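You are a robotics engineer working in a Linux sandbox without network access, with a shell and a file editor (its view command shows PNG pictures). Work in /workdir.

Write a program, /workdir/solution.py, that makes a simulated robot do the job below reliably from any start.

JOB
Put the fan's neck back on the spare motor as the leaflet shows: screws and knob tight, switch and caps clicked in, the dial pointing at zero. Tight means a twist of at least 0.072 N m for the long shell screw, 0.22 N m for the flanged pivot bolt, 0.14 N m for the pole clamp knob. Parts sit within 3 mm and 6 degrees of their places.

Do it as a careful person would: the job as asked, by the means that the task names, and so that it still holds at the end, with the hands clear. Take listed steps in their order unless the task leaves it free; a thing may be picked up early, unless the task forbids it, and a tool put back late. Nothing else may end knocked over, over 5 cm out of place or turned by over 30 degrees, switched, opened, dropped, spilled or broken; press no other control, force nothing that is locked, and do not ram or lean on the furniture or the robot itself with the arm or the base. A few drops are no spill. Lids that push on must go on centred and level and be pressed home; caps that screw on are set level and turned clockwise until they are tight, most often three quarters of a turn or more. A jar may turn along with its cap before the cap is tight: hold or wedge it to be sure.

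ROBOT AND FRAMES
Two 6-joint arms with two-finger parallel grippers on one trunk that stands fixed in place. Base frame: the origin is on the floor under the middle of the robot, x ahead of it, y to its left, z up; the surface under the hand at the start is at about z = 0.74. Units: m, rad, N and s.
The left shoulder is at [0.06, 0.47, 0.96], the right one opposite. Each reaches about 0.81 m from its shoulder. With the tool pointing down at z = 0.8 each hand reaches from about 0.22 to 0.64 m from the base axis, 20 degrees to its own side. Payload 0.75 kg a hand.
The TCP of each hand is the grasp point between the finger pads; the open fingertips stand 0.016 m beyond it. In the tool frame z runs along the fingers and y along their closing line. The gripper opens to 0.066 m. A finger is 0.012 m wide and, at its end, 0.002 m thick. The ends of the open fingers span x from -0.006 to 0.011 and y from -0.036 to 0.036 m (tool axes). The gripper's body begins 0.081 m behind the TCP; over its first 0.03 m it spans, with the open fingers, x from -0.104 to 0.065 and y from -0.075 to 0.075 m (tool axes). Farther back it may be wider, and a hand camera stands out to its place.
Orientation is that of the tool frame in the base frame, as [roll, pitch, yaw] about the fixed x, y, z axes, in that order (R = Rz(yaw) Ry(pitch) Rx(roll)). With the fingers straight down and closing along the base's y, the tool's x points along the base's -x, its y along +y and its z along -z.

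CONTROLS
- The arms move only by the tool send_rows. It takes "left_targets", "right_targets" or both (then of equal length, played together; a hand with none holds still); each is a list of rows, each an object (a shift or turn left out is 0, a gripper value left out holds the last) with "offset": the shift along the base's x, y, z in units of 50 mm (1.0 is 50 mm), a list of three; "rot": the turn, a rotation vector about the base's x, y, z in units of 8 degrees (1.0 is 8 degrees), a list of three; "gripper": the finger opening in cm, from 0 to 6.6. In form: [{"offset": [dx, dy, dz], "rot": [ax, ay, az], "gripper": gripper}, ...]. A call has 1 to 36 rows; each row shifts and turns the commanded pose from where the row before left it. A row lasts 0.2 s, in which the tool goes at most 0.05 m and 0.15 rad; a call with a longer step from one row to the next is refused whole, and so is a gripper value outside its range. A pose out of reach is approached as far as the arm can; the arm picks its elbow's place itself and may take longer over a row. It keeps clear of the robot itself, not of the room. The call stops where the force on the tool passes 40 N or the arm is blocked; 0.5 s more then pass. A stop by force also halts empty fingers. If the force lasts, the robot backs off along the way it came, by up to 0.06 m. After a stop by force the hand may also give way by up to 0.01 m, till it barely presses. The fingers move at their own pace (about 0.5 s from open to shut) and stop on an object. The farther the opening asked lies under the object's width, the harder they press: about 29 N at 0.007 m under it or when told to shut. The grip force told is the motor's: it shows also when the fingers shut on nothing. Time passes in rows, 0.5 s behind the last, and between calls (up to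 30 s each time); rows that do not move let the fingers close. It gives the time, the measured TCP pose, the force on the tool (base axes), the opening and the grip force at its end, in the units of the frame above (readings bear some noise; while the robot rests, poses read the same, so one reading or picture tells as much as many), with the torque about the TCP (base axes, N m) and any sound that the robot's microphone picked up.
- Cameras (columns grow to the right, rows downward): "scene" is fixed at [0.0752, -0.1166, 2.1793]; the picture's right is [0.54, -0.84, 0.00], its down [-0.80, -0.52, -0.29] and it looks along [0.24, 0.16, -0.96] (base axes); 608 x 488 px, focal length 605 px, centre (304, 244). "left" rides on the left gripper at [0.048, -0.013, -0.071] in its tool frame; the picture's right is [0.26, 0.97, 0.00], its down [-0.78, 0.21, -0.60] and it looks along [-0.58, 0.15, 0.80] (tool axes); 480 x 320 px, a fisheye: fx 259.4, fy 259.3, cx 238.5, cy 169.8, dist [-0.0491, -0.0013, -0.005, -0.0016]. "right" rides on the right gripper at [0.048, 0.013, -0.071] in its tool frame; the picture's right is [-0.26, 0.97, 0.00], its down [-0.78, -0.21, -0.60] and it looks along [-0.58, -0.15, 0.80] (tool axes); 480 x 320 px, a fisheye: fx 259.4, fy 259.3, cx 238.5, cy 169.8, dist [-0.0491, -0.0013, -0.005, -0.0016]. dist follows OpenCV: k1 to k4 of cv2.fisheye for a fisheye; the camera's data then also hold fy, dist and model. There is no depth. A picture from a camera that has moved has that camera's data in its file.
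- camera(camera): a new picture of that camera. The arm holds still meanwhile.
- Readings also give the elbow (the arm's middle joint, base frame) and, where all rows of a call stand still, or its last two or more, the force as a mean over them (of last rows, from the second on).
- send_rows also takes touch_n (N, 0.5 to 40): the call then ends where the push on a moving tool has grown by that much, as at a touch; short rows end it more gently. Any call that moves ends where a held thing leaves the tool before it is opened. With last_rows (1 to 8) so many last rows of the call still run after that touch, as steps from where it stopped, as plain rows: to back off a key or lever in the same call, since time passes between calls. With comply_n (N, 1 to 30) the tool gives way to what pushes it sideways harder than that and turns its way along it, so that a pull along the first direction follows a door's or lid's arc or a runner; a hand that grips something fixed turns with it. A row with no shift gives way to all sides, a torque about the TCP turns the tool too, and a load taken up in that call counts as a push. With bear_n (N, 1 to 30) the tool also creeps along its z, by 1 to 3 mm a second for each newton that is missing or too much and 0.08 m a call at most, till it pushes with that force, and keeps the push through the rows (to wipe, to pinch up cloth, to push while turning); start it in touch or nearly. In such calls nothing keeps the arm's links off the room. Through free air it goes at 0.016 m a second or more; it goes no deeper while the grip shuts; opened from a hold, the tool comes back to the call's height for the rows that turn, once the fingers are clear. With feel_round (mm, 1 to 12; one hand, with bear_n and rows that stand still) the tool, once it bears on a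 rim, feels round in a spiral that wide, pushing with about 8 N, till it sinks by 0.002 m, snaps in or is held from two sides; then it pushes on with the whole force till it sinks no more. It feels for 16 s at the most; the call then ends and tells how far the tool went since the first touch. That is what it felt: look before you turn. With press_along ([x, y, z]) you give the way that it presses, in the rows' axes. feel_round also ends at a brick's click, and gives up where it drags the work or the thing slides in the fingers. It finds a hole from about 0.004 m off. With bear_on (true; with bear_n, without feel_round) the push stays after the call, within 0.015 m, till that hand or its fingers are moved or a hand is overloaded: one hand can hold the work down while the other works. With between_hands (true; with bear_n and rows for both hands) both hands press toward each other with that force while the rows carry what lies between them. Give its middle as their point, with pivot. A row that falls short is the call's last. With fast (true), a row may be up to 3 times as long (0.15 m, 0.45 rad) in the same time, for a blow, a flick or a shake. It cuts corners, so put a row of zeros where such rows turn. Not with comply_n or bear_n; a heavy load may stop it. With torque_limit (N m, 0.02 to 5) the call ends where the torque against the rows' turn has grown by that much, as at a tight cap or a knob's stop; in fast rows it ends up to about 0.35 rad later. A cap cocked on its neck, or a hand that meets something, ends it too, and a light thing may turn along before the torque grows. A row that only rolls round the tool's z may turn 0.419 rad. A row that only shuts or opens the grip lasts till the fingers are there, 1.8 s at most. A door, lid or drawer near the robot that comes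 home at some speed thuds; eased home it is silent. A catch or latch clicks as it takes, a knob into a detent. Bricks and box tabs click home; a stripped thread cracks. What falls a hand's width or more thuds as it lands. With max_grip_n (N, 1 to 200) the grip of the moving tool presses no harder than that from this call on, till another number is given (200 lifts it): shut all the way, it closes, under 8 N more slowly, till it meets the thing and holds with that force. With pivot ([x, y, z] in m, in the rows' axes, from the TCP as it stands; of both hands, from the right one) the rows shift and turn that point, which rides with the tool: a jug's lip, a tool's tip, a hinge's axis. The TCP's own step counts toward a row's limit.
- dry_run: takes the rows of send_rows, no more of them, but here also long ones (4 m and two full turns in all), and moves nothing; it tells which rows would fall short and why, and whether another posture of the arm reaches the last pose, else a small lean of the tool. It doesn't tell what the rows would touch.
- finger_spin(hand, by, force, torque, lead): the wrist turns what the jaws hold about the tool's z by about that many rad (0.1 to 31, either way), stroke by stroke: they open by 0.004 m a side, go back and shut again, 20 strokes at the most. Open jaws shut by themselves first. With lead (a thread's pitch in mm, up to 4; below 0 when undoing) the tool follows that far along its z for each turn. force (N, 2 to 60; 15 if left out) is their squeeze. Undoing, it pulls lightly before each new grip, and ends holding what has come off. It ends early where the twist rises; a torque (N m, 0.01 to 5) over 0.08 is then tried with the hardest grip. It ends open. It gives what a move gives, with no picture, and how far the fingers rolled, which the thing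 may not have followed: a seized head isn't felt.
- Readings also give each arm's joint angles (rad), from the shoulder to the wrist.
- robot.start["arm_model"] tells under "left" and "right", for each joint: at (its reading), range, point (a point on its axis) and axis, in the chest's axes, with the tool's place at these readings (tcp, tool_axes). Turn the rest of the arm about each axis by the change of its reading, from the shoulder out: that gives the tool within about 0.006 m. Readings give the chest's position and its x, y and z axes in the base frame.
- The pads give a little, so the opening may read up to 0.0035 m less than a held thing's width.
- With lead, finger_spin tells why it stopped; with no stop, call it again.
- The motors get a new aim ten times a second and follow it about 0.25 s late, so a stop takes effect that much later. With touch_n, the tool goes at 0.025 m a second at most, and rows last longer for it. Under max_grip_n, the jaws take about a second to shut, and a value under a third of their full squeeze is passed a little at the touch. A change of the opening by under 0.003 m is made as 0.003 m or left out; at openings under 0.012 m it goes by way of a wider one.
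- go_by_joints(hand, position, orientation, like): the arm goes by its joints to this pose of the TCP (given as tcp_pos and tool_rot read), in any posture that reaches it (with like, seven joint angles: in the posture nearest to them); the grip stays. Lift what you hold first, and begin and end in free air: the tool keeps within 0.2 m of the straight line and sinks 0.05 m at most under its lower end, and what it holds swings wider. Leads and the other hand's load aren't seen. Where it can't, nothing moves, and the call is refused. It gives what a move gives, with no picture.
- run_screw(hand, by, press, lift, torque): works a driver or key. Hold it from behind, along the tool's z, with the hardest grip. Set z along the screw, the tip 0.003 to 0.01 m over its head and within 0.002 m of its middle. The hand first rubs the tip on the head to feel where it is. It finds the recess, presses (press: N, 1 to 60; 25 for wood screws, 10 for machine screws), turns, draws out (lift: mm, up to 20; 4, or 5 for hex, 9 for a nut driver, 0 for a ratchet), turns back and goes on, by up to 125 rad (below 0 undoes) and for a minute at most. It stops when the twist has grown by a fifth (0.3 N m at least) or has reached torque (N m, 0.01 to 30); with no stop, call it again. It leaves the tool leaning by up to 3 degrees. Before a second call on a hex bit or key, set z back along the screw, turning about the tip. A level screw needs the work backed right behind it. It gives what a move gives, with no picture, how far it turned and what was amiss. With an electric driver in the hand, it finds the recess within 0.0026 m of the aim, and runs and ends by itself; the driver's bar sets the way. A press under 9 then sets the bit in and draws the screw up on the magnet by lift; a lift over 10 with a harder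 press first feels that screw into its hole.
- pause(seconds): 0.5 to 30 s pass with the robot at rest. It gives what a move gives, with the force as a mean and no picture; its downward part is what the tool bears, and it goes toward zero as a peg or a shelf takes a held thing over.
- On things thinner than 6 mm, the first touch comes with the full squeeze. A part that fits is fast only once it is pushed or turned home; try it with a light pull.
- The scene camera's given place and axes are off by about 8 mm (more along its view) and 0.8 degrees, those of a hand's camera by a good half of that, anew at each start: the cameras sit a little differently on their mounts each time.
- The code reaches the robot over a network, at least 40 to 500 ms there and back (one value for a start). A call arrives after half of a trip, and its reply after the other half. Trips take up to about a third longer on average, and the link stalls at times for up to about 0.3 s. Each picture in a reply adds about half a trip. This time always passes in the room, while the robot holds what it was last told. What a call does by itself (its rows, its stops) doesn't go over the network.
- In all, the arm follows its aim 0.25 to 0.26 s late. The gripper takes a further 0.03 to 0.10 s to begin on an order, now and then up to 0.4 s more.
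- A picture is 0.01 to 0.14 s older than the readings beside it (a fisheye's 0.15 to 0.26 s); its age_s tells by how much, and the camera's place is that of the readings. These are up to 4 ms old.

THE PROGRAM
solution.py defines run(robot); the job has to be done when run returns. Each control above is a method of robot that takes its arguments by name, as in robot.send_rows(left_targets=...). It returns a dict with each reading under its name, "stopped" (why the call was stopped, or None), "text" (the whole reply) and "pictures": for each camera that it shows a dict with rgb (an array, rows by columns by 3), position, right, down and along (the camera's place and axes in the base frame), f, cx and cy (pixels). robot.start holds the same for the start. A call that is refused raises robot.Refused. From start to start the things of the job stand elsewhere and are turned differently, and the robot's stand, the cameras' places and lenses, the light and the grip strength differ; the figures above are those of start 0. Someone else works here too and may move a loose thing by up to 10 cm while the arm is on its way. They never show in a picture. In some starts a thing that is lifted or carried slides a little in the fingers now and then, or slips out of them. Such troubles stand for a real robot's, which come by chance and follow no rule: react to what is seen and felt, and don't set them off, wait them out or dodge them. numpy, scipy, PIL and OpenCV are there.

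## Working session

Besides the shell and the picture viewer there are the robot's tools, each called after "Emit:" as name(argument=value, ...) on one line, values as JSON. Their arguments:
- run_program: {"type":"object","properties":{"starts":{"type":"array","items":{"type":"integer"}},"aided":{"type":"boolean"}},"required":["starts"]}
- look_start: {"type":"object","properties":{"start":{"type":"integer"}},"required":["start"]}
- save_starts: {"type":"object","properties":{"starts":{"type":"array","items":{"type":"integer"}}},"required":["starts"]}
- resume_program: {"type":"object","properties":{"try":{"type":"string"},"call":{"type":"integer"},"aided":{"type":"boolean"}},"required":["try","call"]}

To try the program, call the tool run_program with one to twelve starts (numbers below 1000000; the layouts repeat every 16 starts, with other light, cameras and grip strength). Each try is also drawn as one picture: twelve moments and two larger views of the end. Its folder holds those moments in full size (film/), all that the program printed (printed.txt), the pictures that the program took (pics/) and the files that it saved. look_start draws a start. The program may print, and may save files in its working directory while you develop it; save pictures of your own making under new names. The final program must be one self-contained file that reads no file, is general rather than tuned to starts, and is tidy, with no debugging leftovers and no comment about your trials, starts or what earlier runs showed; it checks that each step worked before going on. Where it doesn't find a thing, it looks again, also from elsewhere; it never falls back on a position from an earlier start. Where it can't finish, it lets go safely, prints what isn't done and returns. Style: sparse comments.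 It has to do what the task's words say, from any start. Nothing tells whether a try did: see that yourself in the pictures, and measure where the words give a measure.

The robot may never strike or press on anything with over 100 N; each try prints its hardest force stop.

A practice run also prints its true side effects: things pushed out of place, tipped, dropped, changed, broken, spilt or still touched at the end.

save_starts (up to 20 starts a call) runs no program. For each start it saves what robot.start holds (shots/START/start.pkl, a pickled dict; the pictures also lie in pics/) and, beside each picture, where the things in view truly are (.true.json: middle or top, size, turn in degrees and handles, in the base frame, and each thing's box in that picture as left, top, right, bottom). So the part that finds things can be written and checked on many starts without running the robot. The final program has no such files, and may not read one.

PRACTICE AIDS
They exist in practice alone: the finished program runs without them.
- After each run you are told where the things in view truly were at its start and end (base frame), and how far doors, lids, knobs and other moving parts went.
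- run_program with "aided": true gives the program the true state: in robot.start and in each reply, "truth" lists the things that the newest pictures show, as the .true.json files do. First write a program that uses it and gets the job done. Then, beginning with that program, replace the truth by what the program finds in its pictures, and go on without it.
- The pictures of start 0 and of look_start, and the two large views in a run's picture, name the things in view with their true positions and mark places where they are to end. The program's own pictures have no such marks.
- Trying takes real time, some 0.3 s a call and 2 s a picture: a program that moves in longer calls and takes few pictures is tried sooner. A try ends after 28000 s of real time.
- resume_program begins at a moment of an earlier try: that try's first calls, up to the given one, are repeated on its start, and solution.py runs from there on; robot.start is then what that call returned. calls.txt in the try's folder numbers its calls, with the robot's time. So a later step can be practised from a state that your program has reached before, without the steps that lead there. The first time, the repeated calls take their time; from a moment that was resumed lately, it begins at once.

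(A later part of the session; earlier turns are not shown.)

```bash
cd /workdir; ls; cat src/g_hands.py
```

```text
cases
dev
final_061.py
pics
runs
shots
solution.py
src
src_031
src_033
src_034
src_035
src_037
src_038
src_040
src_040b
src_041
src_042
src_043
src_044
src_045
src_051
src_052
src_054
src_061
start0
v


# ---------------------------------------------------------------- taking and setting down

EMPTY = 0.2 * MM


def peck(misses):
    """How far aside to aim after so many misses."""
    return turn(EZ, 137.5 * misses)[:3, 0] * 0.6 * MM * max(misses % 16 - 2, 0) ** 0.5


def shank_merits(picture, poses):
    """How well a screw's shank lies on edges and ends where they end, for a stack of its poses in the camera's frame."""
    tip, axis = poses[:, None, :3, 3], poses[:, None, :3, 2]
    across, arc = unit(np.cross(tip, axis)) * 2.4 * MM, np.linspace(0, np.pi, 12)[:, None]
    shank, strengths, lengths = tip + axis * np.linspace(0, 34, 40)[:, None] * MM, [], []
    for points in (shank + across, shank - across, tip + across * np.cos(arc) + np.cross(across, axis) * np.sin(arc)):
        uv = picture.project(points)
        steps = np.diff(uv, axis=1)
        strengths.append(sum(picture.support(uv[:, 1:] - steps / 2, steps[..., ::-1] * [1, -1], blur) / 255 for blur in (0, 1)))
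        lengths.append(np.linalg.norm(steps, axis=-1))
    usual = (strengths[0] + strengths[1])[:, 15:].mean(1).max() / 2 + 1e-3
    return sum(weight * ((strength / usual - 0.45) * length).sum(1) for strength, length, weight in zip(strengths, lengths, (1, 1, 2)))


class Hands(Room):
    """Looks, takes parts and sets them down."""

    def parked(self, arm):
        return arm.nominal_joints(pose([0.3, arm.shoulder[1], TABLE + 0.27]) @ DOWN)

    def go(self, arm, T, opening=None):
        for other in self.arms:
            if other is not arm and other.held is None:
                self.park(other)
        q = arm.joints(T)
        if not arm.allows(q):
            raise Trouble("that lies out of reach")
        self.travel(arm, q, opening)

    def is_parked(self, arm):
        return np.abs(arm.q - self.parked(arm))[:3].max() < 0.1

    def park(self, arm):
        if not self.is_parked(arm):
            self.travel(arm, np.r_[self.parked(arm)[:5], np.clip(arm.q[5], -0.5, 0.5)])

    def sight_bench(self, picture):
        arm = picture.arm
        arm.place(picture)
        search = WIDE_SEARCH if len(arm.sightings) < 10 else {}
        return arm.learn(picture, self.bench.T, arm.compare(picture, self.bench.shape, self.bench.T, self.things(self.bench), **search))

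    def look(self, arm):
        picture = arm.picture()
        if arm.held is not None:
            picture.blockers.append((arm.held.shape, inv(arm.eye(None)) @ arm.grasp))
        self.sight_bench(picture)
        return picture

    def refine(self, part, pictures, mm, degrees, blurs=(2, 1)):
        fit = Fit(part.shape, part.T, part.doubt(part.T, mm, degrees, rolled=10), pictures, self.things(part), blurs)
        fit.score /= part.clarity
        note("refine", part, pictures, fit)
        if fit.count > 20 and fit.score > 0.25:
            part.T = fit.T
        return fit

    def check_grasp(self, arm, picture, *guesses):
        """Measures how the held part sits in the fingers. It may have slid there, a big part farther than a small one."""
        def fitted(grasp, blurs, mm, degrees):
            return Fit(part.shape, tool @ grasp, part.doubt(grasp, mm, degrees, PAD), [picture], self.things(), blurs)

        def merit(fit):
            between_pads = part.shape.distance(apply(inv(fit.T) @ tool, pads)).min(1).max() < 1.5 * MM
            return (fit.score - 0.1) * min(fit.count, 1.2 * usual) ** 0.5 * between_pads

        part, tool, slide = arm.held, arm.true(picture.q), min(arm.width / (10 * MM), 2.5)
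        pads = np.array([HAND[:18:2, :3] + EY * side * arm.width / 2 for side in (1, -1)])
        picture.blockers.pop()
        fit = fitted(arm.grasp, (2, 1), (0.3 * slide + 0.1, 0.25, 0.3 * slide + 0.1), (1.2, 2.5, 1.5))
        usual = max(fit.count, 40)
        far = [shift(z=z * slide) @ about(PAD, EY * a * DEG) @ arm.grasp for z, a in ((-2.4, 0), (2.4, 0), (4.8, 0), (0, -18), (0, 18))]
        for grasps, odds in () if part.slender else (((arm.grasp, *guesses), 1.2), (far, 1.4)):
            slid = max((fitted(grasp, (3, 2, 1), (slide - 0.3, 0.3, slide - 0.3), (1.7 * slide, 10, 2.5)) for grasp in grasps), key=merit)
            if merit(slid) > odds * merit(fit) + 0.5:
                fit = slid
        note("grasp", part, [picture], fit, tool @ arm.grasp)
        if fit.count > 15 and fit.score > 0.2:
            arm.grasp = inv(tool) @ fit.T
        elif arm.width < EMPTY:
            raise Trouble(f"the {part.name} isn't in the fingers")
        picture.blockers.append((part.shape, inv(arm.eye(None)) @ arm.grasp))

    def check_screw(self, arm):
        """Measures how a held screw hangs, from either side of where the hand is, since the hole below would pass for its tip."""
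        part, here, pictures = arm.held, arm.tool, []
        for side in (1, -1):
            arm.glide(here @ shift(y=13 * side), rest=1)
            pictures.append(self.look(arm))
        pitches, yaws = (a.ravel() * DEG for a in np.meshgrid(np.arange(-40, 40.1, 0.5), np.arange(-4, 4.1, 0.4)))
        grasps = pose(PAD) @ spun(0, yaws) @ spun(1, pitches) @ pose(-PAD) @ arm.grasp
        merits = sum(shank_merits(picture, inv(arm.eye(None)) @ grasps) for picture in pictures)
        grasp = grasps[(merits - 2 * np.log1p((pitches / (5 * DEG)) ** 2)).argmax()]
        riding = [copy.copy(picture) for picture in pictures]
        for picture in riding:
            picture.T, picture.blockers = arm.eye(arm.q), picture.blockers[:2]
        fit = Fit(part.shape, arm.tool @ grasp, part.doubt(grasp, 0.3, (0.5, 0.7, 1.5), PAD), riding, [], (), (2, 1.5))
        note("grasp", part, riding, fit, arm.tool @ arm.grasp, "merit %.0f" % merits.max())
        arm.grasp = inv(arm.tool) @ fit.T
        return pictures

    def seat_of(self, key):
        seat = SEATS[key]
        return self.parts.get(seat.base, self.bench).T @ seat.T

    def check_seat(self, arm, key):
        """Measures afresh what the hand holds and the shell that bears a part's seat."""
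        if arm.held is not None and arm.held.slender:
            pictures = self.check_screw(arm)
        else:
            pictures = [self.look(arm)]
            if arm.held is not None:
                self.check_grasp(arm, *pictures)
        if SEATS[key].base:
            shell, level = self.parts[SEATS[key].base], self.seat_of(SEATS[key].base)
            shell.T = level @ exp(log(inv(level) @ shell.T) * [1, 1, 0.5, 0.5, 0.5, 1])
            self.refine(shell, pictures, (0.4, 0.7, 0.2), 0.3)
        return pictures

    def hover(self, arm, T, opening, least=25 * MM):
        """The lowest pose over T from which the hand can travel; where straight up lies out of reach, the shoulder alone lifts it."""
        heights = least + np.arange(0, 60, 5) * MM
        q = arm.joints(np.array([lifted(T, height) for height in heights]))
        q = np.where(arm.allows(q)[:, None], q, arm.joints(T) - np.outer(heights / REACH, np.eye(6)[1]))
        above = arm.true(q[self.clearance(arm, q, opening, self.things(), arm.load, 18 * MM).argmax()])
        return above if apply(T, PAD)[2] > TABLE + 62 * MM or self.in_hole(arm, T) else self.aslant(arm, T, opening, above)

    def in_hole(self, arm, T, depth=3 * MM):
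        return arm.held is not None and self.distance(apply(T, arm.load), [(self.bench.shape, self.bench.T)]).min() < -depth

    def aslant(self, arm, T, opening, above):
        """Where something overhangs the way from T to a pose above and on upward, the end of a better way."""
        def spare(end):
            q = arm.joints(np.array([between(T, end, share) for share in np.linspace(0, 1, 21)]))
            reached, q = arm.allows(q[-1]), np.vstack([q, q[-1] + np.linspace(0.02, 0.12, 6)[:, None] * RISE])
            return self.clearance(arm, q, opening, self.things(), arm.load, 18 * MM) - (arm.stretch(q) > REACH) - ~reached

        def worth(end):
            room = spare(end)
            return np.minimum(room - 5 * MM, 0).sum() + room[20:].min() / 2 - norm((end - T)[:3, 3]) / 30

        room = spare(above)
        if (room > np.minimum(np.maximum.accumulate(room), np.repeat([4, 10], [21, 6]) * MM) - 1 * MM).all():
            return above
        ways = itertools.product((30, 45, 65), (25, 45, 70), range(0, 360, 30))
        return max([above, *(pose(turn(EZ, yaw)[:3, :3] @ [aside, 0, up] * MM) @ T for up, aside, yaw in ways)], key=worth)

    def stance(self, point, tip=TIP, hover=30 * MM, arms=None, roll=0.0):
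        """The arm and the pose with which a tip of the tool reaches a point most upright."""
        aslant = pose(R=rot(np.cross(unit(tip + EZ * self.busy.links[2]), EZ))) @ pose(-tip)
        for lean in np.arange(0, 30, 0.5):
            for arm in sorted(arms or self.arms, key=lambda arm: norm(point - arm.shoulder)):
                T = pose(point) @ turn(EZ, heading(point - arm.shoulder)) @ turn(EY, -lean) @ DOWN @ spun(2, roll) @ aslant
                if arm.stretch(arm.joints(lifted(T, hover))) < REACH - 3 * MM:
                    return arm, T
        raise Trouble("that lies out of reach")

    def roomiest(self, arm, T, least, most, things, enough=2 * MM):
        """The widest opening for which the fingers have room."""
        openings = np.minimum(np.linspace(most, least, 7), WIDEST)
        return openings[self.clearance(arm, np.tile(arm.joints(T), (7, 1)), openings, things, enough=enough).round(4).argmax()]

    def come_down(self, arm, T, above, point=PAD, opening=None, within=0.45 * MM):
        """Stops a height over T, from where a dip takes a point of the tool to its place."""
        q = arm.joints(T)
        before = arm.true(q + np.eye(6)[1] * above / arm.jacobian(q, point)[2, 1])
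        if arm.height(before) > 12 * MM:
            arm.glide(lifted(before, 8 * MM), 12 * MM, opening=opening)
        if opening is not None or norm(apply(before - arm.tool, point)) > 2.5 * MM:
            arm.glide(before, 3 * MM, opening=opening)
        arm.settle(T, point, within)
        note("settled", arm, T, point)

    def edge_in(self, arm, T, opening, things):
        """Where the way down to T is narrow, goes most of it in small, exact steps."""
        way = np.array([between(arm.tool, T, share) for share in np.linspace(0, 1, 4 + int(arm.height(T) / (6 * MM)))])[1:-2]
        narrow = self.clearance(arm, arm.joints(way), opening, things) < 2 * MM
        for step in way[max(narrow.argmax() - 1, 0):] if narrow.any() else ():
            arm.glide(step, 12 * MM, opening=opening)
            arm.trim(step)
            note("gripped", arm, step, PAD)
            if arm.height(step) > 4 * MM:
                raise Trouble("something is in the hand's way")

    def approach(self, part, take):
        """Measures a loose part from close by; gives the planned tool pose for where it is found."""
        arm, before = take.arm, part.T
        above = self.hover(arm, lifted(take.tool, 10 * MM), min(take.opening + 4 * MM, WIDEST), 20 * MM)
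        self.go(arm, above, self.roomiest(arm, above, take.opening, WIDEST, self.things(), 15 * MM))
        if self.refine(part, [self.look(arm)], (1.5, 1.5, 0.5), (0.7, 0.7, 3)).score < 0.19:
            raise Trouble(f"the {part.name} isn't where it was")
        T = part.T @ inv(before) @ take.tool
        if 4 < part.fold < ROUND or not arm.allows(arm.joints(T)):
            return pose(apply(T, PAD) - apply(take.tool, PAD)) @ take.tool
        return T

    def leave(self, arm, part, mm, least):
        """Takes the hand off a loose part, and makes sure of how that lies."""
        self.withdraw(arm)
        part.T = part.settled(part.T, TABLE)
        if self.refine(part, [self.look(arm)], (mm, mm, 0.1), (0.1, 0.1, 5)).score < least:
            self.regain(part)

    def roll_nearer(self, part, cost):
        """Rolls a lying tube toward the robot under the shut fingertips, if it is much easier to take there; tells whether it did."""
        if part is not self.parts["sleeve"] or abs(part.T[2, 2]) > 0.1 or cost < 6.5:
            return False
        axis, things, rolled = part.T[:3, 2], self.things(part), copy.copy(part)
        way = unit(np.cross(axis, EZ)) * -np.sign(axis[1]) * 12 * MM
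        rolled.T = pose(way) @ part.T
        aside, yaw, tilt, roll = self.random.uniform((-12 * MM, -1, 0.3, -np.pi), (12 * MM, 1, 1.1, np.pi), (30000, 4)).T
        starts = spun(2, yaw) @ spun(1, -tilt) @ DOWN @ spun(2, roll)
        corners = starts[:, :3, 2] * TIP[2] + starts[:, :3, 0] * np.where(starts[:, 2, :1] < 0, 8.6, -3.4) * MM
        starts[:, :3, 3] = part.over(part.T, -3 * MM) - way / 2 + np.outer(aside, axis) - corners
        costs = [sum(self.effort(arm, tools, 0, things, 90, 2 * MM, 11 * MM) for tools in (starts, pose(2 * way) @ starts)) for arm in self.arms]
        side, start = np.unravel_index(np.argmin(costs + (aside / (10 * MM)) ** 2), np.shape(costs))
        arm = self.arms[side]
        if np.isinf(costs[side][start]) or arm.held is not None or self.snatch(rolled, things).cost >= cost - 0.7:
            return False
        T = self.approach(part, Take(cost, arm, None, starts[start], 0))
        arm.grip(0)
        self.come_down(arm, T, 7 * MM, within=1 * MM)
        arm.dip(T)
        note("gripped", arm, T, PAD)
        part.T = pose(way) @ part.T
        arm.glide(pose(2 * way) @ T, 3 * MM, free=False)
        note("gripped", arm, T, PAD)
        self.leave(arm, part, 4, 0.38)
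        return True

    def take(self, part, take):
        """Picks up a loose part."""
        arm, width, T = take.arm, part.widths[take.grip], self.approach(part, take)
        opening = self.roomiest(arm, T, take.opening - 2 * MM, take.opening + 9 * MM, self.things(part))
        part.fumbles.append(T)
        self.edge_in(arm, T, opening, self.things(part))
        self.come_down(arm, T, 5 * MM, opening=opening, within=0.7 * MM)
        arm.dip(T)
        arm.grip(0)
        note("gripped", arm, T, PAD)
        if arm.width < 0.5 * width - 4 * MM or arm.width > take.opening:
            raise Trouble(f"the {part.name} isn't in the fingers")
        lying = inv(arm.tool) @ part.T
        grip = max(part.turns @ part.grips[take.grip], key=lambda grip: np.trace(lying @ grip))
        arm.held, arm.grasp, arm.span = part, pose((apply(lying @ grip, PAD) - PAD) * [1, 0, 1]) @ inv(grip), arm.width
        if self.in_hole(arm, arm.tool):
            arm.draw_out(18 * MM, 3 * MM)
        arm.glide(self.hover(arm, lifted(T, arm.height(T)), width, 30 * MM - arm.height(T)), 10 * MM, rest=1)
        self.check_grasp(arm, self.look(arm), lying)
        part.fumbles.clear()

    def placing(self, arm, poses, lead, costs=0, leans=(2, 4, 6)):
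        """The handiest of some poses for the held part, or None. At need it leans about its point `lead`, as if turned in the fingers."""
        for lean, rise in ((0, 1), (0, 4), *((lean, 4) for lean in leans)):
            tools = np.concatenate([poses @ inv(arm.grasp) @ about(apply(arm.grasp, lead), EY * way * lean * DEG) for way in (1, -1)])
            cost = self.effort(arm, lifted(tools, rise * MM), arm.width + 4 * MM, self.things(), 35).reshape(2, -1) + costs
            if np.isfinite(cost).any():
                return tools[(cost.ravel() + 0.05 * np.abs(arm.joints(tools)[:, 5] - arm.q[5])).argmin()] @ arm.grasp
        return None

    def sink(self, arm, depth, point=PAD, pace=4 * MM):
        """Lowers the tool straight by a depth, or till it bears."""
        T = lifted(arm.tool, -depth)
        for _ in range(20):
            left = arm.height(T)
            if left < 4 * MM or arm.bears():
                break
            arm.glide(lifted(T, max(left - pace, 2 * MM)), 2 * MM, free=False)
            note("sink", arm, T, PAD)
        return arm.dip(T, point, 2)

    def press(self, arm, force, point):
        """Bears straight down through a point of the tool till a click or a force, then eases off."""
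        aim = arm.aim
        with contextlib.suppress(Trouble):
            for _ in range(8):
                missing = force - arm.force[2]
                if missing < 1.5 or arm.clicked:
                    break
                arm.play([arm.aim - arm.jacobian(arm.q, point)[2] * min(0.8 * missing, 10) / STIFFNESS])
                note("press", arm, arm.tool, PAD)
            arm.play([aim])

    def unsnag(self, arm):
        """Moves a hand that keeps being stopped at one place a little aside, to where it has the most room."""
        if sum(norm(place - arm.tool[:3, 3]) < 15 * MM for place in arm.snags) > 1:
            poses = np.array([shift(x, y) @ arm.tool for x, y in self.random.normal(0, 8, (16, 2))])
            q = arm.joints(poses)
            arm.glide(poses[(self.clearance(arm, q, arm.width, self.things()) - ~arm.allows(q)).argmax()], 3 * MM)

    def withdraw(self, arm):
        """Stops bearing, opens the jaws a little, lifts them clear and opens them as far as there is room."""
        if arm.bears():
            arm.nudge(np.zeros(6), relax=True)
        T, things = arm.tool, self.things()
        if arm.held is not None:
            arm.held.T, arm.held = T @ arm.grasp, None
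        with contextlib.suppress(Trouble):
            arm.grip(self.roomiest(arm, T, arm.width + 6 * MM, arm.width + 14 * MM, things))
        above = self.hover(arm, T, WIDEST, 25 * MM)
        arm.glide(above, 8 * MM)
        arm.grip(self.roomiest(arm, above, arm.width, WIDEST, self.things(), 10 * MM))

    def set_down(self, arm, stops):
        """Sets the held part down at the best of the stops, and makes sure of how it lies."""
        part, (poses, _, remaining) = arm.held, stops
        costs = np.repeat(np.minimum(remaining, 30), part.fold)
        goal = self.placing(arm, np.concatenate(poses), part.shape.middle, costs, (4, 8, 15, 25, 40, 60))
        T = self.stance(poses[0, 0, :3, 3], arms=[arm])[1] if goal is None else goal @ inv(arm.grasp)
        jaws = HAND[:, :3] + HAND[:, 3:4] * EY * arm.width
        T = lifted(T, TABLE - min(apply(T @ arm.grasp, part.points)[:, 2].min(), apply(T, jaws)[:, 2].min()))
        self.go(arm, self.hover(arm, T, arm.width))
        self.come_down(arm, T, 5 * MM, within=3 * MM)
        arm.dip(lifted(T, -1 * MM), ticks=2)
        self.leave(arm, part, 2, 0.25)
```

```bash
cd /workdir; cat src/j_job.py; cat src/e_parts.py
```

```text
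# ---------------------------------------------------------------- the job

PUSH = 32
TIGHTENED_AFTER = dict(screw2=("screw1", "screw2"), bolt=("bolt",))


def washer_shows(T, picture):
    """Whether a picture shows the red washer where the flange of a bolt at T would cover it."""
    X = apply(inv(picture.T) @ T, np.vstack([circle(radius, 25.3)[:, :3] for radius in (6, 7.5, 9)]))
    red, green, _ = cv2.remap(picture.rgb, picture.project(X)[None].astype("f4"), None, cv2.INTER_LINEAR)[0].T
    return np.mean((red > 1.6 * green) & ~picture.hidden(X, [])) > 0.08


class Job(Driving):
    def insert(self, arm, key, goal):
        """Sets the held part into its seat, feeling round for it where it doesn't go in; tells whether it did."""
        part, seat = arm.held, SEATS[key]
        spin = max(part.turns, key=lambda spin: np.trace(inv(goal) @ self.seat_of(key) @ spin))
        self.go(arm, self.hover(arm, goal @ inv(arm.grasp), arm.width, seat.entry - seat.drop + 18 * MM))
        arm.clicked = False
        for tries in range(12):
            self.check_seat(arm, key)
            aside = 3 * peck(tries + 1) if seat.blind else peck(part.misses)
            goal = self.placing(arm, pose(aside + EZ * seat.drop) @ self.seat_of(key) @ spin[None], seat.lead)
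            if goal is None:
                break
            T, lead = lifted(goal, -seat.drop) @ inv(arm.grasp), apply(arm.grasp, seat.lead)
            self.come_down(arm, lifted(T, seat.entry), 4 * MM, lead)
            note("picture", arm)
            arm.dip(lifted(T, seat.entry - 2.5 * MM), lead, 2)
            self.sink(arm, arm.height(T, lead) - (seat.drop or -1.5 * MM), lead)
            note("inserted", arm, T, lead)
            if arm.clicked or arm.height(T, lead) < seat.inside:
                if seat.push:
                    self.press(arm, PUSH, lead)
                    note("inserted", arm, T, lead)
                if seat.shallow and not arm.clicked:
                    break
                self.withdraw(arm)
                part.T, part.wound = self.seat_of(key) @ spin, 0
                return True
            part.misses += 1
            arm.glide(lifted(T, seat.entry + (8 + 6 * part.slender) * MM))
        arm.glide(self.hover(arm, arm.tool, arm.width, 10 * MM))
        return False

    def press_home(self, key):
        """Presses on a part's top with the fingertips; tells whether it clicked."""
        height, opening = SEATS[key].push
        arm, T = self.stance(apply(self.seat_of(key), EZ * height))
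        self.go(arm, self.hover(arm, T, opening), opening)
        self.come_down(arm, T, 8 * MM, TIP, within=1 * MM)
        arm.clicked = False
        self.sink(arm, 10 * MM, TIP)
        self.press(arm, PUSH, TIP)
        note("inserted", arm, T, TIP)
        self.withdraw(arm)
        return arm.clicked

    def paleness(self, part, T, pictures):
        """How much blue light the pixels of a part at T show, beside the palest ones in their pictures."""
        shares = []
        for picture in pictures:
            C = inv(picture.T) @ T
            rays = unit(apply(C, stencil(part)[0]))
            X = rays * np.minimum(part.shape.hit(inv(C)[:3, 3], rays @ C[:3, :3]), 1)[:, None]
            uv, blue = picture.project(X), picture.rgb[..., 2]
            u, v = uv[picture.inside(uv) & ~picture.hidden(X, self.things(part))].round().astype(int).T
            shares += list(blue[v, u] / np.percentile(blue, 98))
        return np.median(shares) if len(shares) > 8 else 0

    def recognise(self, part, T, pictures, mm, degrees):
        """A fit about a pose. An empty seat may have a part's outline, so it counts for nothing where a dark part would look pale."""
        fit = Fit(part.shape, T, part.doubt(T, mm, degrees), pictures, self.things(part), (3, 2, 1))
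        if part.colour in (BLACK, RED, BROWN) and self.paleness(part, fit.T, pictures) > 0.45:
            fit.score = 0.0
        return fit

    def astray(self, part, T, pictures, guesses):
        """The best fit of a part that may be off a pose; the more guesses, the farther off it is sought."""
        middle, size = apply(T, part.shape.middle), part.shape.radius / 12
        starts = [T, *(pose(size * (d[:3] * [1, 1, 0.5] + EZ)) @ about(middle, d[3:] * 10 * DEG) @ T for d in DRAWS[1:guesses])]
        return max((self.recognise(part, start, pictures, 3, 6) for start in starts), key=lambda fit: fit.score * fit.count ** 0.3)

    def seated(self, arm, key):
        """Looks whether a part sits in its place, in doubt from other sides too; if not, its pose is what the pictures show."""
        part, seat, pictures = self.parts[key], SEATS[key], [self.look(arm)]
        T = lifted(part.T, seat.thread.proud(part.wound) if seat.thread else 0)
        for again, least in ((True, 0.3), (False, 0.2)):
            home = self.recognise(part, T, pictures, (0.6, 0.6, 0.6 + 2 * bool(seat.thread)), 1)
            astray = self.astray(part, T, pictures, 1 if again or seat.thread else 24)
            note("refine", part, pictures, home)
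            note("refine", part, pictures, astray)
            near = norm(apply(astray.T - T, part.shape.middle)) < 2.5 * MM and angle(astray.T[:3, 2], T[:3, 2]) < 5
            good = home.score > max(least, 0.75 * astray.score) or near and astray.score > least
            good = good and not (key == "bolt" and washer_shows(home.T, pictures[0]))
            if good or not again:
                part.T = home.T if good else astray.T if astray.score > 0.18 else None
                part.sure = astray.score > 0.35 and (part.shape.radius > 28 * MM or not part.fumbles)
                return good
            pictures += self.tour(part.over(T, 15 * MM)[None], np.ones(1), 2, 0.12)

    def confirm(self, arm, key):
        self.parts[key].fitted = self.seated(arm, key) and (not SEATS[key].push or self.press_home(key))
        return self.parts[key].fitted

    def seats(self, key):
        return lifted(self.seat_of(key), SEATS[key].drop) @ self.parts[key].turns

    def crowding(self, arm, key):
        """A cost for each way to feed a part onto the pivot, by how near the hand comes to the neck, which swings off its saddle at a touch."""
        neck = [(part.shape, part.T) for part in (self.parts["upper"], self.parts["switch"]) if part.fitted and not SEATS[key].base]
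        spare = self.clearance(arm, arm.joints(self.seats(key) @ inv(arm.grasp)), arm.width + 4 * MM, neck)
        return (1 - spare / (10 * MM)) ** 2

    def advance(self, key):
        """Moves a part one leg toward its seat; tells whether it is in there now."""
        part, seat = self.parts[key], SEATS[key]
        if part.fitted:
            return True
        if part.T is None:
            self.regain(part)
        if any(arm.held is self.driver for arm in self.arms) or self.hampered(part):
            self.clear_block()
        take, stops = self.route(part, self.seats(key))
        note("route", part, take, stops)
        if self.roll_nearer(part, take.cost):
            return False
        if not np.isfinite(take.cost):
            return self.make_room(key)
        self.take(part, take)
        goal = None if stops else self.placing(take.arm, self.seats(key), seat.lead, self.crowding(take.arm, key))
        if goal is None or not self.insert(take.arm, key, goal):
            self.set_down(take.arm, stops or self.stops(part, self.seats(key), self.things()))
            if goal is not None and part.deceptive:
                self.regain(part)
            return False
        part.fitted, part.presses = take.arm.clicked, part.presses + bool(seat.push)
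        return part.fitted or part.presses > 3 or self.confirm(take.arm, key)

    def move_aside(self, key, obstacles=()):
        part = self.parts[key]
        take = self.snatch(part, self.things(part))
        note("route", part, take, True)
        if self.roll_nearer(part, take.cost):
            return False
        if not np.isfinite(take.cost):
            return self.make_room(key)
        things = [*self.things(), *obstacles]
        self.take(part, take)
        poses, there, _ = self.stops(part, part.T[None], things, (0.3, 0.38, -0.25))
        self.set_down(take.arm, (poses, there, 3 * (poses[:, 0, 2, 2] != part.stays[0][2, 2])))
        return True

    def make_room(self, key):
        """Moves the loose part aside that lies nearest to one which can't be taken."""
        part = self.parts[key]
        gaps = {k: self.distance(apply(part.T, part.points), [(p.shape, p.T)]).min() for k, p in self.parts.items()
                if p is not part and p.T is not None and not p.fitted and k not in SCREW_HOLES}
        for other in sorted(gaps, key=gaps.get):
            if gaps[other] < FAR and np.isfinite(self.snatch(self.parts[other], self.things(self.parts[other])).cost):
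                self.persist(other, self.move_aside)
                return False
        raise Trouble(f"there is no way to take the {part.name}")

    def clear_cradle(self):
        """Moves the parts aside that the shells would come to stand over."""
        lower = self.seat_of("lower")
        shells = [(self.parts["lower"].shape, lower), (self.parts["upper"].shape, lower @ SEATS["upper"].T)]
        fixed = self.things(*self.parts.values())
        for key, part in self.parts.items():
            if part.T is None or part.fitted or key in ("lower", *SCREW_HOLES):
                continue
            if self.distance(apply(part.T, part.points), shells, 0.13).min() < 0.12:
                later = self.snatch(part, fixed + shells[:1 + (SEATS[key].base != "lower")], 4)
                if later.cost > self.snatch(part, fixed, 4).cost + 2:
                    self.persist(key, functools.partial(self.move_aside, obstacles=shells))

    def standing_driver(self):
        return self.wobble, self.bench.T @ DRIVER_HOLE

    def hampered(self, part):
        """Whether the right hand could take a loose part much more easily with the screwdriver out of its block."""
        if part.T is None or part.fitted or norm((part.T - self.standing_driver()[1])[:2, 3]) > 0.25:
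            return False
        things = self.things(part, self.driver)
        cost = self.snatch(part, [*things, self.standing_driver()], 4, self.arms).cost
        note("hampered", part.name, float(cost))
        return cost > 4 and cost > self.snatch(part, things, 6, self.arms[1:]).cost + 2.5

    def clear_block(self):
        """Fetches the parts from behind the screwdriver while the left hand holds that aside, and then puts it back."""
        def hold_aside(_):
            arm = self.wield_driver()
            self.hold_out(arm, arm.true(self.parked(arm)))
            return True

        for key in [key for key, part in self.parts.items() if self.hampered(part)]:
            self.persist(None, hold_aside)
            self.persist(key, functools.partial(self.move_aside, obstacles=[self.standing_driver()]))
        self.persist(None, lambda _: self.stow_driver())

    def free_hand(self, arm, seats):
        """Sets down what a hand still holds after a mishap, unless it may have caught hold of something else; tells whether it did."""
        self.unsnag(arm)
        if arm.held is not None:
            arm.grip(0)
            alone = self.distance(apply(arm.tool, TIP), self.things()) > 12 * MM
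            if arm.width > EMPTY and (alone or abs(arm.width - arm.span) < 2.5 * MM):
                arm.glide(self.hover(arm, arm.tool, arm.width, 10 * MM))
                self.check_grasp(arm, self.look(arm))
                self.set_down(arm, self.stops(arm.held, seats, self.things()))
                return True
        self.withdraw(arm)
        return False

    def retrieve_driver(self):
        """Finds the dropped screwdriver and stands it in its block again."""
        driver, homes = self.driver, self.bench.T @ DRIVER_HOLE @ self.driver.turns
        for arm in self.arms:
            if arm.held is not None or arm is self.busy:
                self.free_hand(arm, homes)
        self.regain(driver)
        for _ in range(5):
            if angle(driver.T[:3, 2], EZ) < 15:
                self.dropped = False
                return
            take, stops = self.route(driver, homes)
            note("route", driver, take, stops)
            if np.isfinite(take.cost):
                self.take(driver, take)
                goal = None if stops else self.placing(take.arm, homes, EZ * COLLAR)
                if goal is None:
                    self.set_down(take.arm, stops or self.stops(driver, homes, self.things()))
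                else:
                    self.sheathe_driver(take.arm, driver.facing(homes[0], goal))
        raise Trouble("the screwdriver has dropped")

    def recover(self, key):
        """Frees the hands after a mishap, and finds the part again if the step was about one."""
        part, arm = self.parts.get(key), self.busy
        holders = [arm for arm in self.arms if arm.held is self.driver]
        self.dropped |= bool(holders) and all(arm.width < EMPTY for arm in holders)
        if self.dropped:
            return self.retrieve_driver()
        if holders == [arm]:
            return self.leave_in_block(arm) if arm is self.arms[1] and self.in_hole(arm, arm.tool, 18 * MM) else arm.rise(12 * MM)
        if not all(map(self.is_parked, holders)):
            return
        if self.free_hand(arm, key and self.seats(key)) or part is None or part.fitted:
            return
        part.sure, seat = False, self.seat_of(key)
        if part.T is not None and norm(apply(part.T - seat, part.shape.middle)[:2]) < max(8 * MM, part.shape.radius / 3):
            part.T = max(seat @ part.turns, key=lambda T: np.trace(inv(T) @ part.T))
            self.confirm(arm, key)
        if not (part.fitted or part.sure):
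            self.regain(part)

    def persist(self, key, step):
        """Repeats a step till it tells that it is done, recovering from mishaps between."""
        mishaps, troubled = [], False
        note("key", key)
        for _ in range(20):
            try:
                if troubled:
                    self.recover(key)
                troubled = False
                if step(key):
                    return
            except (Trouble, self.robot.Refused) as trouble:
                note("TROUBLE", trouble)
                mishaps.append(str(trouble))
                troubled = True
                if len(mishaps) > 9 or mishaps.count(mishaps[-1]) > 4:
                    break
        raise Trouble(mishaps[-1] if mishaps else f"the {self.parts[key].name} doesn't go into its place")

    def mount(self, key):
        return self.advance(key) and (not SEATS[key].thread or self.twirl(key))

    def fit_part(self, key):
        if key == "lower":
            self.clear_cradle()
        self.persist(key, self.mount)
        if not self.parts[key].fitted:
            raise Trouble(f"the {self.parts[key].name} sits in its place but doesn't click")
        for fastener in TIGHTENED_AFTER.get(key, ()):
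            note("snapshot", "drive_" + fastener)
            self.persist(fastener, self.drive)

    def clear_hands(self):
        """Puts away whatever the hands hold, and takes them clear of the work."""
        with contextlib.suppress(Trouble, self.robot.Refused):
            if all(arm.held in (None, self.driver) for arm in self.arms):
                self.stow_driver()
        for arm in sorted(self.arms, key=lambda arm: arm is not self.busy):
            self.busy = arm
            with contextlib.suppress(Trouble, self.robot.Refused):
                if arm.held is not None:
                    self.set_down(arm, self.stops(arm.held, arm.held.T[None], self.things()))
            with contextlib.suppress(Trouble, self.robot.Refused):
                self.park(arm)


def run(robot):
    job, steps = Job(robot), list(SEATS)
    try:
        job.survey()
        while steps:
            job.fit_part(steps[0])
            steps.pop(0)
        print("The neck is on the motor.")
    except (Trouble, robot.Refused) as trouble:
        print(f"Stopped: {trouble}. Not done: {', '.join(job.parts[key].name for key in steps)}.")
    job.clear_hands()


# ---------------------------------------------------------------- the parts

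ROUND = 24
# Redness and brightness beside the table's wood.
BLACK, WHITE, GREY, STEEL, RED, BROWN, ORANGE = (0, -1.8), (0, 0.9), (0, 0.4), (0, 0), (0.85, -0.9), (0.35, -0.9), (0.35, -0.3)


def hand_points():
    """Points of the shut right hand: place, the way it goes as the jaws open, and the room that it needs."""
    rows = []
    for side, z in itertools.product((1, -1), (15.6, 12, 8, 3, -3, -10, -19, -30, -41)):
        s = (15.6 - z) / 56.6
        for x, y in itertools.product(np.linspace(-3.4 - 16 * s, 8.6 + 12.4 * s, 3), (5 * s, 2 + 19 * s)):
            rows.append((x, side * y, z, side, 0.6 + 4 * s))
    rows += [(x, side * y, -53, side, 6) for side in (1, -1) for x in (-22, 0, 23) for y in (5, 21)]
    rows += [(x, side * 15, -66, side, 12) for side in (1, -1) for x in (-12, 12)]
    rows += [(x, y, -86, 0, 15.5) for x in (-7, 7) for y in np.linspace(-65, 65, 9)]
    rows += [(x, y, z, 0, 20) for y in (-9, 9) for x, z in ((-93, -100), (-80, -116))]
    rows += [(-52, 0, -118, 0, 22), (-22, 0, -115, 0, 25), (-5, 0, -115, 0, 21), (54, 15, -80, 0, 14), (35, 8, -88, 0, 7)]
    rows += [(0, 0, z, 0, 37) for z in (-152, -178)]
    return np.array(rows) * [MM, MM, MM, 0.5, MM]


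HAND = hand_points()


def pinch(z, width, x=0.0, across=(0,), dislike=0.0, askew=0):
    """Places where the pads can close on a part: frame (closing along its y), width, a cost, and how far askew will do to fetch it."""
    return [(shift(x, 0, z) @ (turn(EZ, a) if np.isscalar(a) else a), width * MM, dislike, askew) for a in across]


class Thing:
    """A shape, and T, where it is believed to be."""

    def __init__(self, shape, T=None):
        self.shape, self.T, self.sure = shape, T, False


class Part(Thing):
    """A loose part, the ways it can rest and those it may be set down in.

    It fits again after 1 / fold of a turn about its z, and looks the same after that or after 1 / looks of a turn.
    In a deceptive one, one face may pass for another. A slender one is held so that the camera sees its tip, and needs a steady hand.
    `clarity` is how well its edges show, beside those of other parts.
    """

    def __init__(self, name, shape, fold, colour, pinches, rests=(0,), stays=None, looks=None, deceptive=False, slender=False, clarity=1.0):
        super().__init__(shape)
        self.name, self.fold, self.colour, self.deceptive, self.slender, self.clarity = name, fold, colour, deceptive, slender, clarity
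        self.fitted, self.wound, self.misses, self.presses, self.fumbles, self.last_seen = False, 0.0, 0, 0, [], []
        self.turns, self.alike = (spun(2, np.arange(n) * 2 * np.pi / n) for n in (fold, looks or fold))
        points = np.vstack([shape.edges(eye)[:, :3] for eye in (EX, EY, EX + EY, EX - EY)])
        self.points = points[np.unique((points / (0.13 * shape.radius)).round(), axis=0, return_index=True)[1]]
        leans = [[turn(EY, r) if np.isscalar(r) else r for r in ways] for ways in (rests, stays or rests[:1])]
        self.rests, self.stays = ([lifted(R, -(points @ R[2, :3]).min()) for R in ways] for ways in leans)
        grips = [(F @ turn(EZ, flip) @ turn(EY, tilt) @ DOWN @ pose(-PAD), *rest)
                 for F, *rest in pinches for flip in ((0, 180) if fold % 2 or F[2, 1] or F[0, 3] else (0,)) for tilt in np.arange(-180, 180, 7.5)]
        body = HAND[:, 4] * (HAND[:, 3] == 0)
        grips = [g for g in grips if (shape.distance(apply(g[0], HAND[:, :3] + HAND[:, 3:4] * EY * (g[1] + 2 * MM))) > body).all()]
        grips = [g for g in grips if not slender or inv(g[0])[0, 3] > 6 * MM]
        self.grips, self.widths, self.dislikes, self.askews = map(np.array, zip(*grips))

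    def facing(self, T, earlier):
        """Of the poses that look like T, the one that is most like an earlier one, above all in its x axis."""
        return max(T @ self.alike, key=lambda T: (T * earlier)[:3, :2].sum(0) @ (3, 1))

    def resting(self, T):
        """The rest that is nearest to a pose."""
        return max(np.concatenate([rest @ self.alike for rest in self.rests]), key=lambda rest: T[2, :3] @ rest[2, :3])

    def same_side_up(self, A, B):
        return ((self.resting(A) @ self.turns)[:, 2, :3] @ self.resting(B)[2, :3]).max() > 0.999

    def settled(self, T, floor):
        """The pose in which it comes to rest when let go at T."""
        rest = self.resting(T)
        R = T @ inv(rest)
        rest = turn(EZ, heading([R[0, 0] + R[1, 1], R[1, 0] - R[0, 1]])) @ rest
        return pose([*(apply(T, self.shape.middle) - apply(rest, self.shape.middle))[:2], floor]) @ rest

    def over(self, T, height):
        """The point that lies a height over its top."""
        return np.r_[apply(T, self.shape.middle)[:2], apply(T, self.points)[:, 2].max() + height]

    def bite(self, tools, widths):
        """For some tool poses, how far from their tips both jaws still meet the part."""
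        depths, shares = np.arange(1, 26, 1.5) * MM, np.array([[0.47, 0.4], [-0.47, -0.4]])
        tools = (inv(self.T) @ tools @ pose(TIP + PAD * EX))[:, None, None, None, :3]
        points = tools[..., 3] + tools[..., 1] * (widths[:, None, None] * shares)[..., None, None] - tools[..., 2] * depths[:, None]
        return np.where(self.shape.distance(points) < 0, depths, 0.5 * MM).max((2, 3)).min(1)

    def misgivings(self, tools):
        """A cost for tool poses like those with which taking it has failed."""
        return sum(3 * np.exp(-(((tools - T)[:, :3] / [0.5, 0.5, 0.5, 10 * MM]) ** 2).sum((1, 2))) for T in self.fumbles)

    def doubt(self, T, mm, degrees, point=None, rolled=0):
        """Covariance in the part's frame, from deviations about its middle or a point, in the axes that T is given in."""
        A = adjoint(inv(T) @ pose(apply(T, self.shape.middle) if point is None else point))
        A[5] *= self.fold != ROUND
        return A @ spread(mm, degrees) @ A.T + spread(0, (0, 0, rolled * (4 < self.fold < ROUND)))


def make_parts():
    around, flat = np.arange(0, 180, 30), turn(EX, 90)
    screws = [Part(f"{side} shell screw", screw_shape(), ROUND, STEEL, pinch(42.5, 8.2) + pinch(42, 8.2, -2.9, dislike=2)
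                   + pinch(24, 4.8, -1.2, dislike=1, askew=40), (87,), slender=True) for side in ("left", "right")]
    return dict(
        ring=Part("tilt ring", ring_shape(), ROUND, BLACK, pinch(5, 37.4) + pinch(7, 37.4, dislike=0.3)),
        lower=Part("lower shell", lower_shape(), 1, WHITE, pinch(28, 38.6, -59), (0, 180)),
        switch=Part("switch", switch_shape(), 1, BROWN, pinch(18, 27.5, across=(0, 90))
                    + pinch(14, 27.5, across=(0, 90), dislike=0.5, askew=20), (0, 90), (0, -90), looks=4, deceptive=True),
        terminal=Part("terminal block", terminal_shape(), 2, ORANGE,
                      pinch(16, 13.4, askew=40) + pinch(16, 31.4, across=(90,)), (0, flat, 90)),
        capacitor=Part("capacitor", capacitor_shape(), 2, BLACK, pinch(21, 13.6, askew=40) + pinch(21, 31.7, across=(90,)), (0, flat)),
        sleeve=Part("pole sleeve", sleeve_shape(), ROUND, BLACK, pinch(0, 31.8, askew=40) + pinch(0, 52, 11, (flat,), 1, 10)
                    + pinch(-17, 31.8, dislike=1, askew=20) + pinch(17, 31.8, dislike=1, askew=20)
                    + pinch(-22, 7, 13.5, (90,), 3, 60) + pinch(22, 7, 13.5, (90,), 3, 60), (90, 0)),
        upper=Part("upper shell", upper_shape(), 1, WHITE, pinch(25, 14.4, -79.5, (90,))),
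        screw1=screws[0],
        screw2=screws[1],
        washer=Part("washer", washer_shape(), ROUND, RED, pinch(3.6, 27.4) + pinch(5, 27.4, dislike=0.3) + pinch(6, 27.4, dislike=1)),
        bolt=Part("pivot bolt", bolt_shape(), ROUND, STEEL, pinch(25, 20.8) + pinch(11, 4.6, dislike=1, askew=50)
                  + pinch(26.5, 8, -7, (turn(EY, 19) @ flat,), dislike=2, askew=20), (71, 180), (71, 90)),
        bush=Part("cord bush", bush_shape(), ROUND, BLACK, pinch(13, 15.8), (0, 90, 180), (0, 90)),
        cap=Part("pivot cap", cap_shape(), ROUND, GREY, pinch(8, 34.6)),
        knob=Part("clamp knob", knob_shape(), 8, BLACK, pinch(22, 29.6, across=(0, 15, 30), askew=20)
                  + pinch(18.5, 29.6, across=(0, 22), dislike=1), (51, 90, 0, 180, 148), (51, 86), clarity=0.65),
        dial=Part("dial", dial_shape(), 1, BLACK, pinch(18, 6.4) + pinch(8, 34, across=around, dislike=4)),
    )


class Seat:
    """Where a part goes on its base part. Its point `lead` meets the rim `entry` millimetres higher, and is surely in below `inside`.

    It is let go `drop` above its place. `push` is the height of its top and the opening of the fingers that press on it.
    In a `shallow` seat a part only stays once it has clicked. One that hides its lead from the camera is fed in `blind`.
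    """

    def __init__(self, base, T, entry, inside, lead=(0, 0, 0), drop=0.0, push=(), thread=None, shallow=False, blind=False):
        self.base, self.T, self.push, self.thread, self.shallow, self.blind = base, T, [v * MM for v in push], thread, shallow, blind
        self.entry, self.inside, self.lead, self.drop = entry * MM, inside * MM, np.array(lead) * MM, drop * MM


class Thread:
    """The twist that a fastener needs, its pitch and turns, the height of its recess if any, and where the fingertips hold it."""

    def __init__(self, torque, pitch, turns, head, level, width, flanged=False):
        self.torque, self.turns, self.flanged = torque, turns, flanged
        self.pitch, self.head, self.level, self.opening = np.array([pitch, head, level, width + 8.5]) * MM

    def proud(self, wound):
        """How far it still stands out after some turns."""
        return max(self.turns - wound, 0) * self.pitch


# In the leaflet's order.
SEATS = dict(
    ring=Seat(None, shift(0, 0, 57.7), 21.5, 17),
    lower=Seat(None, shift(-71.7, 0, 46), 13, 10, (71.7, 0, 20.5)),
    switch=Seat("lower", shift(0, 0, 9.7) @ turn(EZ, -90), 5, 4.2, push=(27.7, 14)),
    terminal=Seat("lower", shift(26.5, 0, 9.7) @ turn(EZ, 90), 5, 2.5),
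    capacitor=Seat("lower", shift(-26.5, 0, 9.7) @ turn(EZ, 90), 5, 2.5),
    sleeve=Seat("lower", shift(-77, 0, 29.6) @ turn(EY, 90), 16, 13, drop=5),
    upper=Seat("lower", shift(0, 0, 30), 13, 10),
    screw1=Seat("upper", shift(0, 34.8, -10.8), 40.3, 20, drop=5, thread=Thread(0.072, 0.8, 6.1, 43.9, 41.8, 8.2)),
    screw2=Seat("upper", shift(0, -34.8, -10.8), 40.3, 20, drop=5, thread=Thread(0.072, 0.8, 6.1, 43.9, 41.8, 8.2)),
    washer=Seat(None, shift(0, 0, 75.9), 3.5, 2.3),
    bolt=Seat(None, shift(0, 0, 56.3), 23, 16, drop=12, thread=Thread(0.22, 0.9, 6.5, 29.3, 25.3, 9.2, flanged=True), blind=True),
    bush=Seat("upper", shift(30.3, 0, 30.1), 6.3, 4.2, push=(17.8, 8), shallow=True),
    cap=Seat(None, shift(0, 0, 75.2), 10, 7, push=(14, 12)),
    knob=Seat("upper", shift(-79.5, 0, 20), 11, 8, drop=5, thread=Thread(0.14, 1.1, 5, 0, 17.5, 31)),
    dial=Seat("upper", shift(0, 0, 30.5) @ turn(EZ, 90), 6.5, 6.5, push=(22.9, 0)),
)
```

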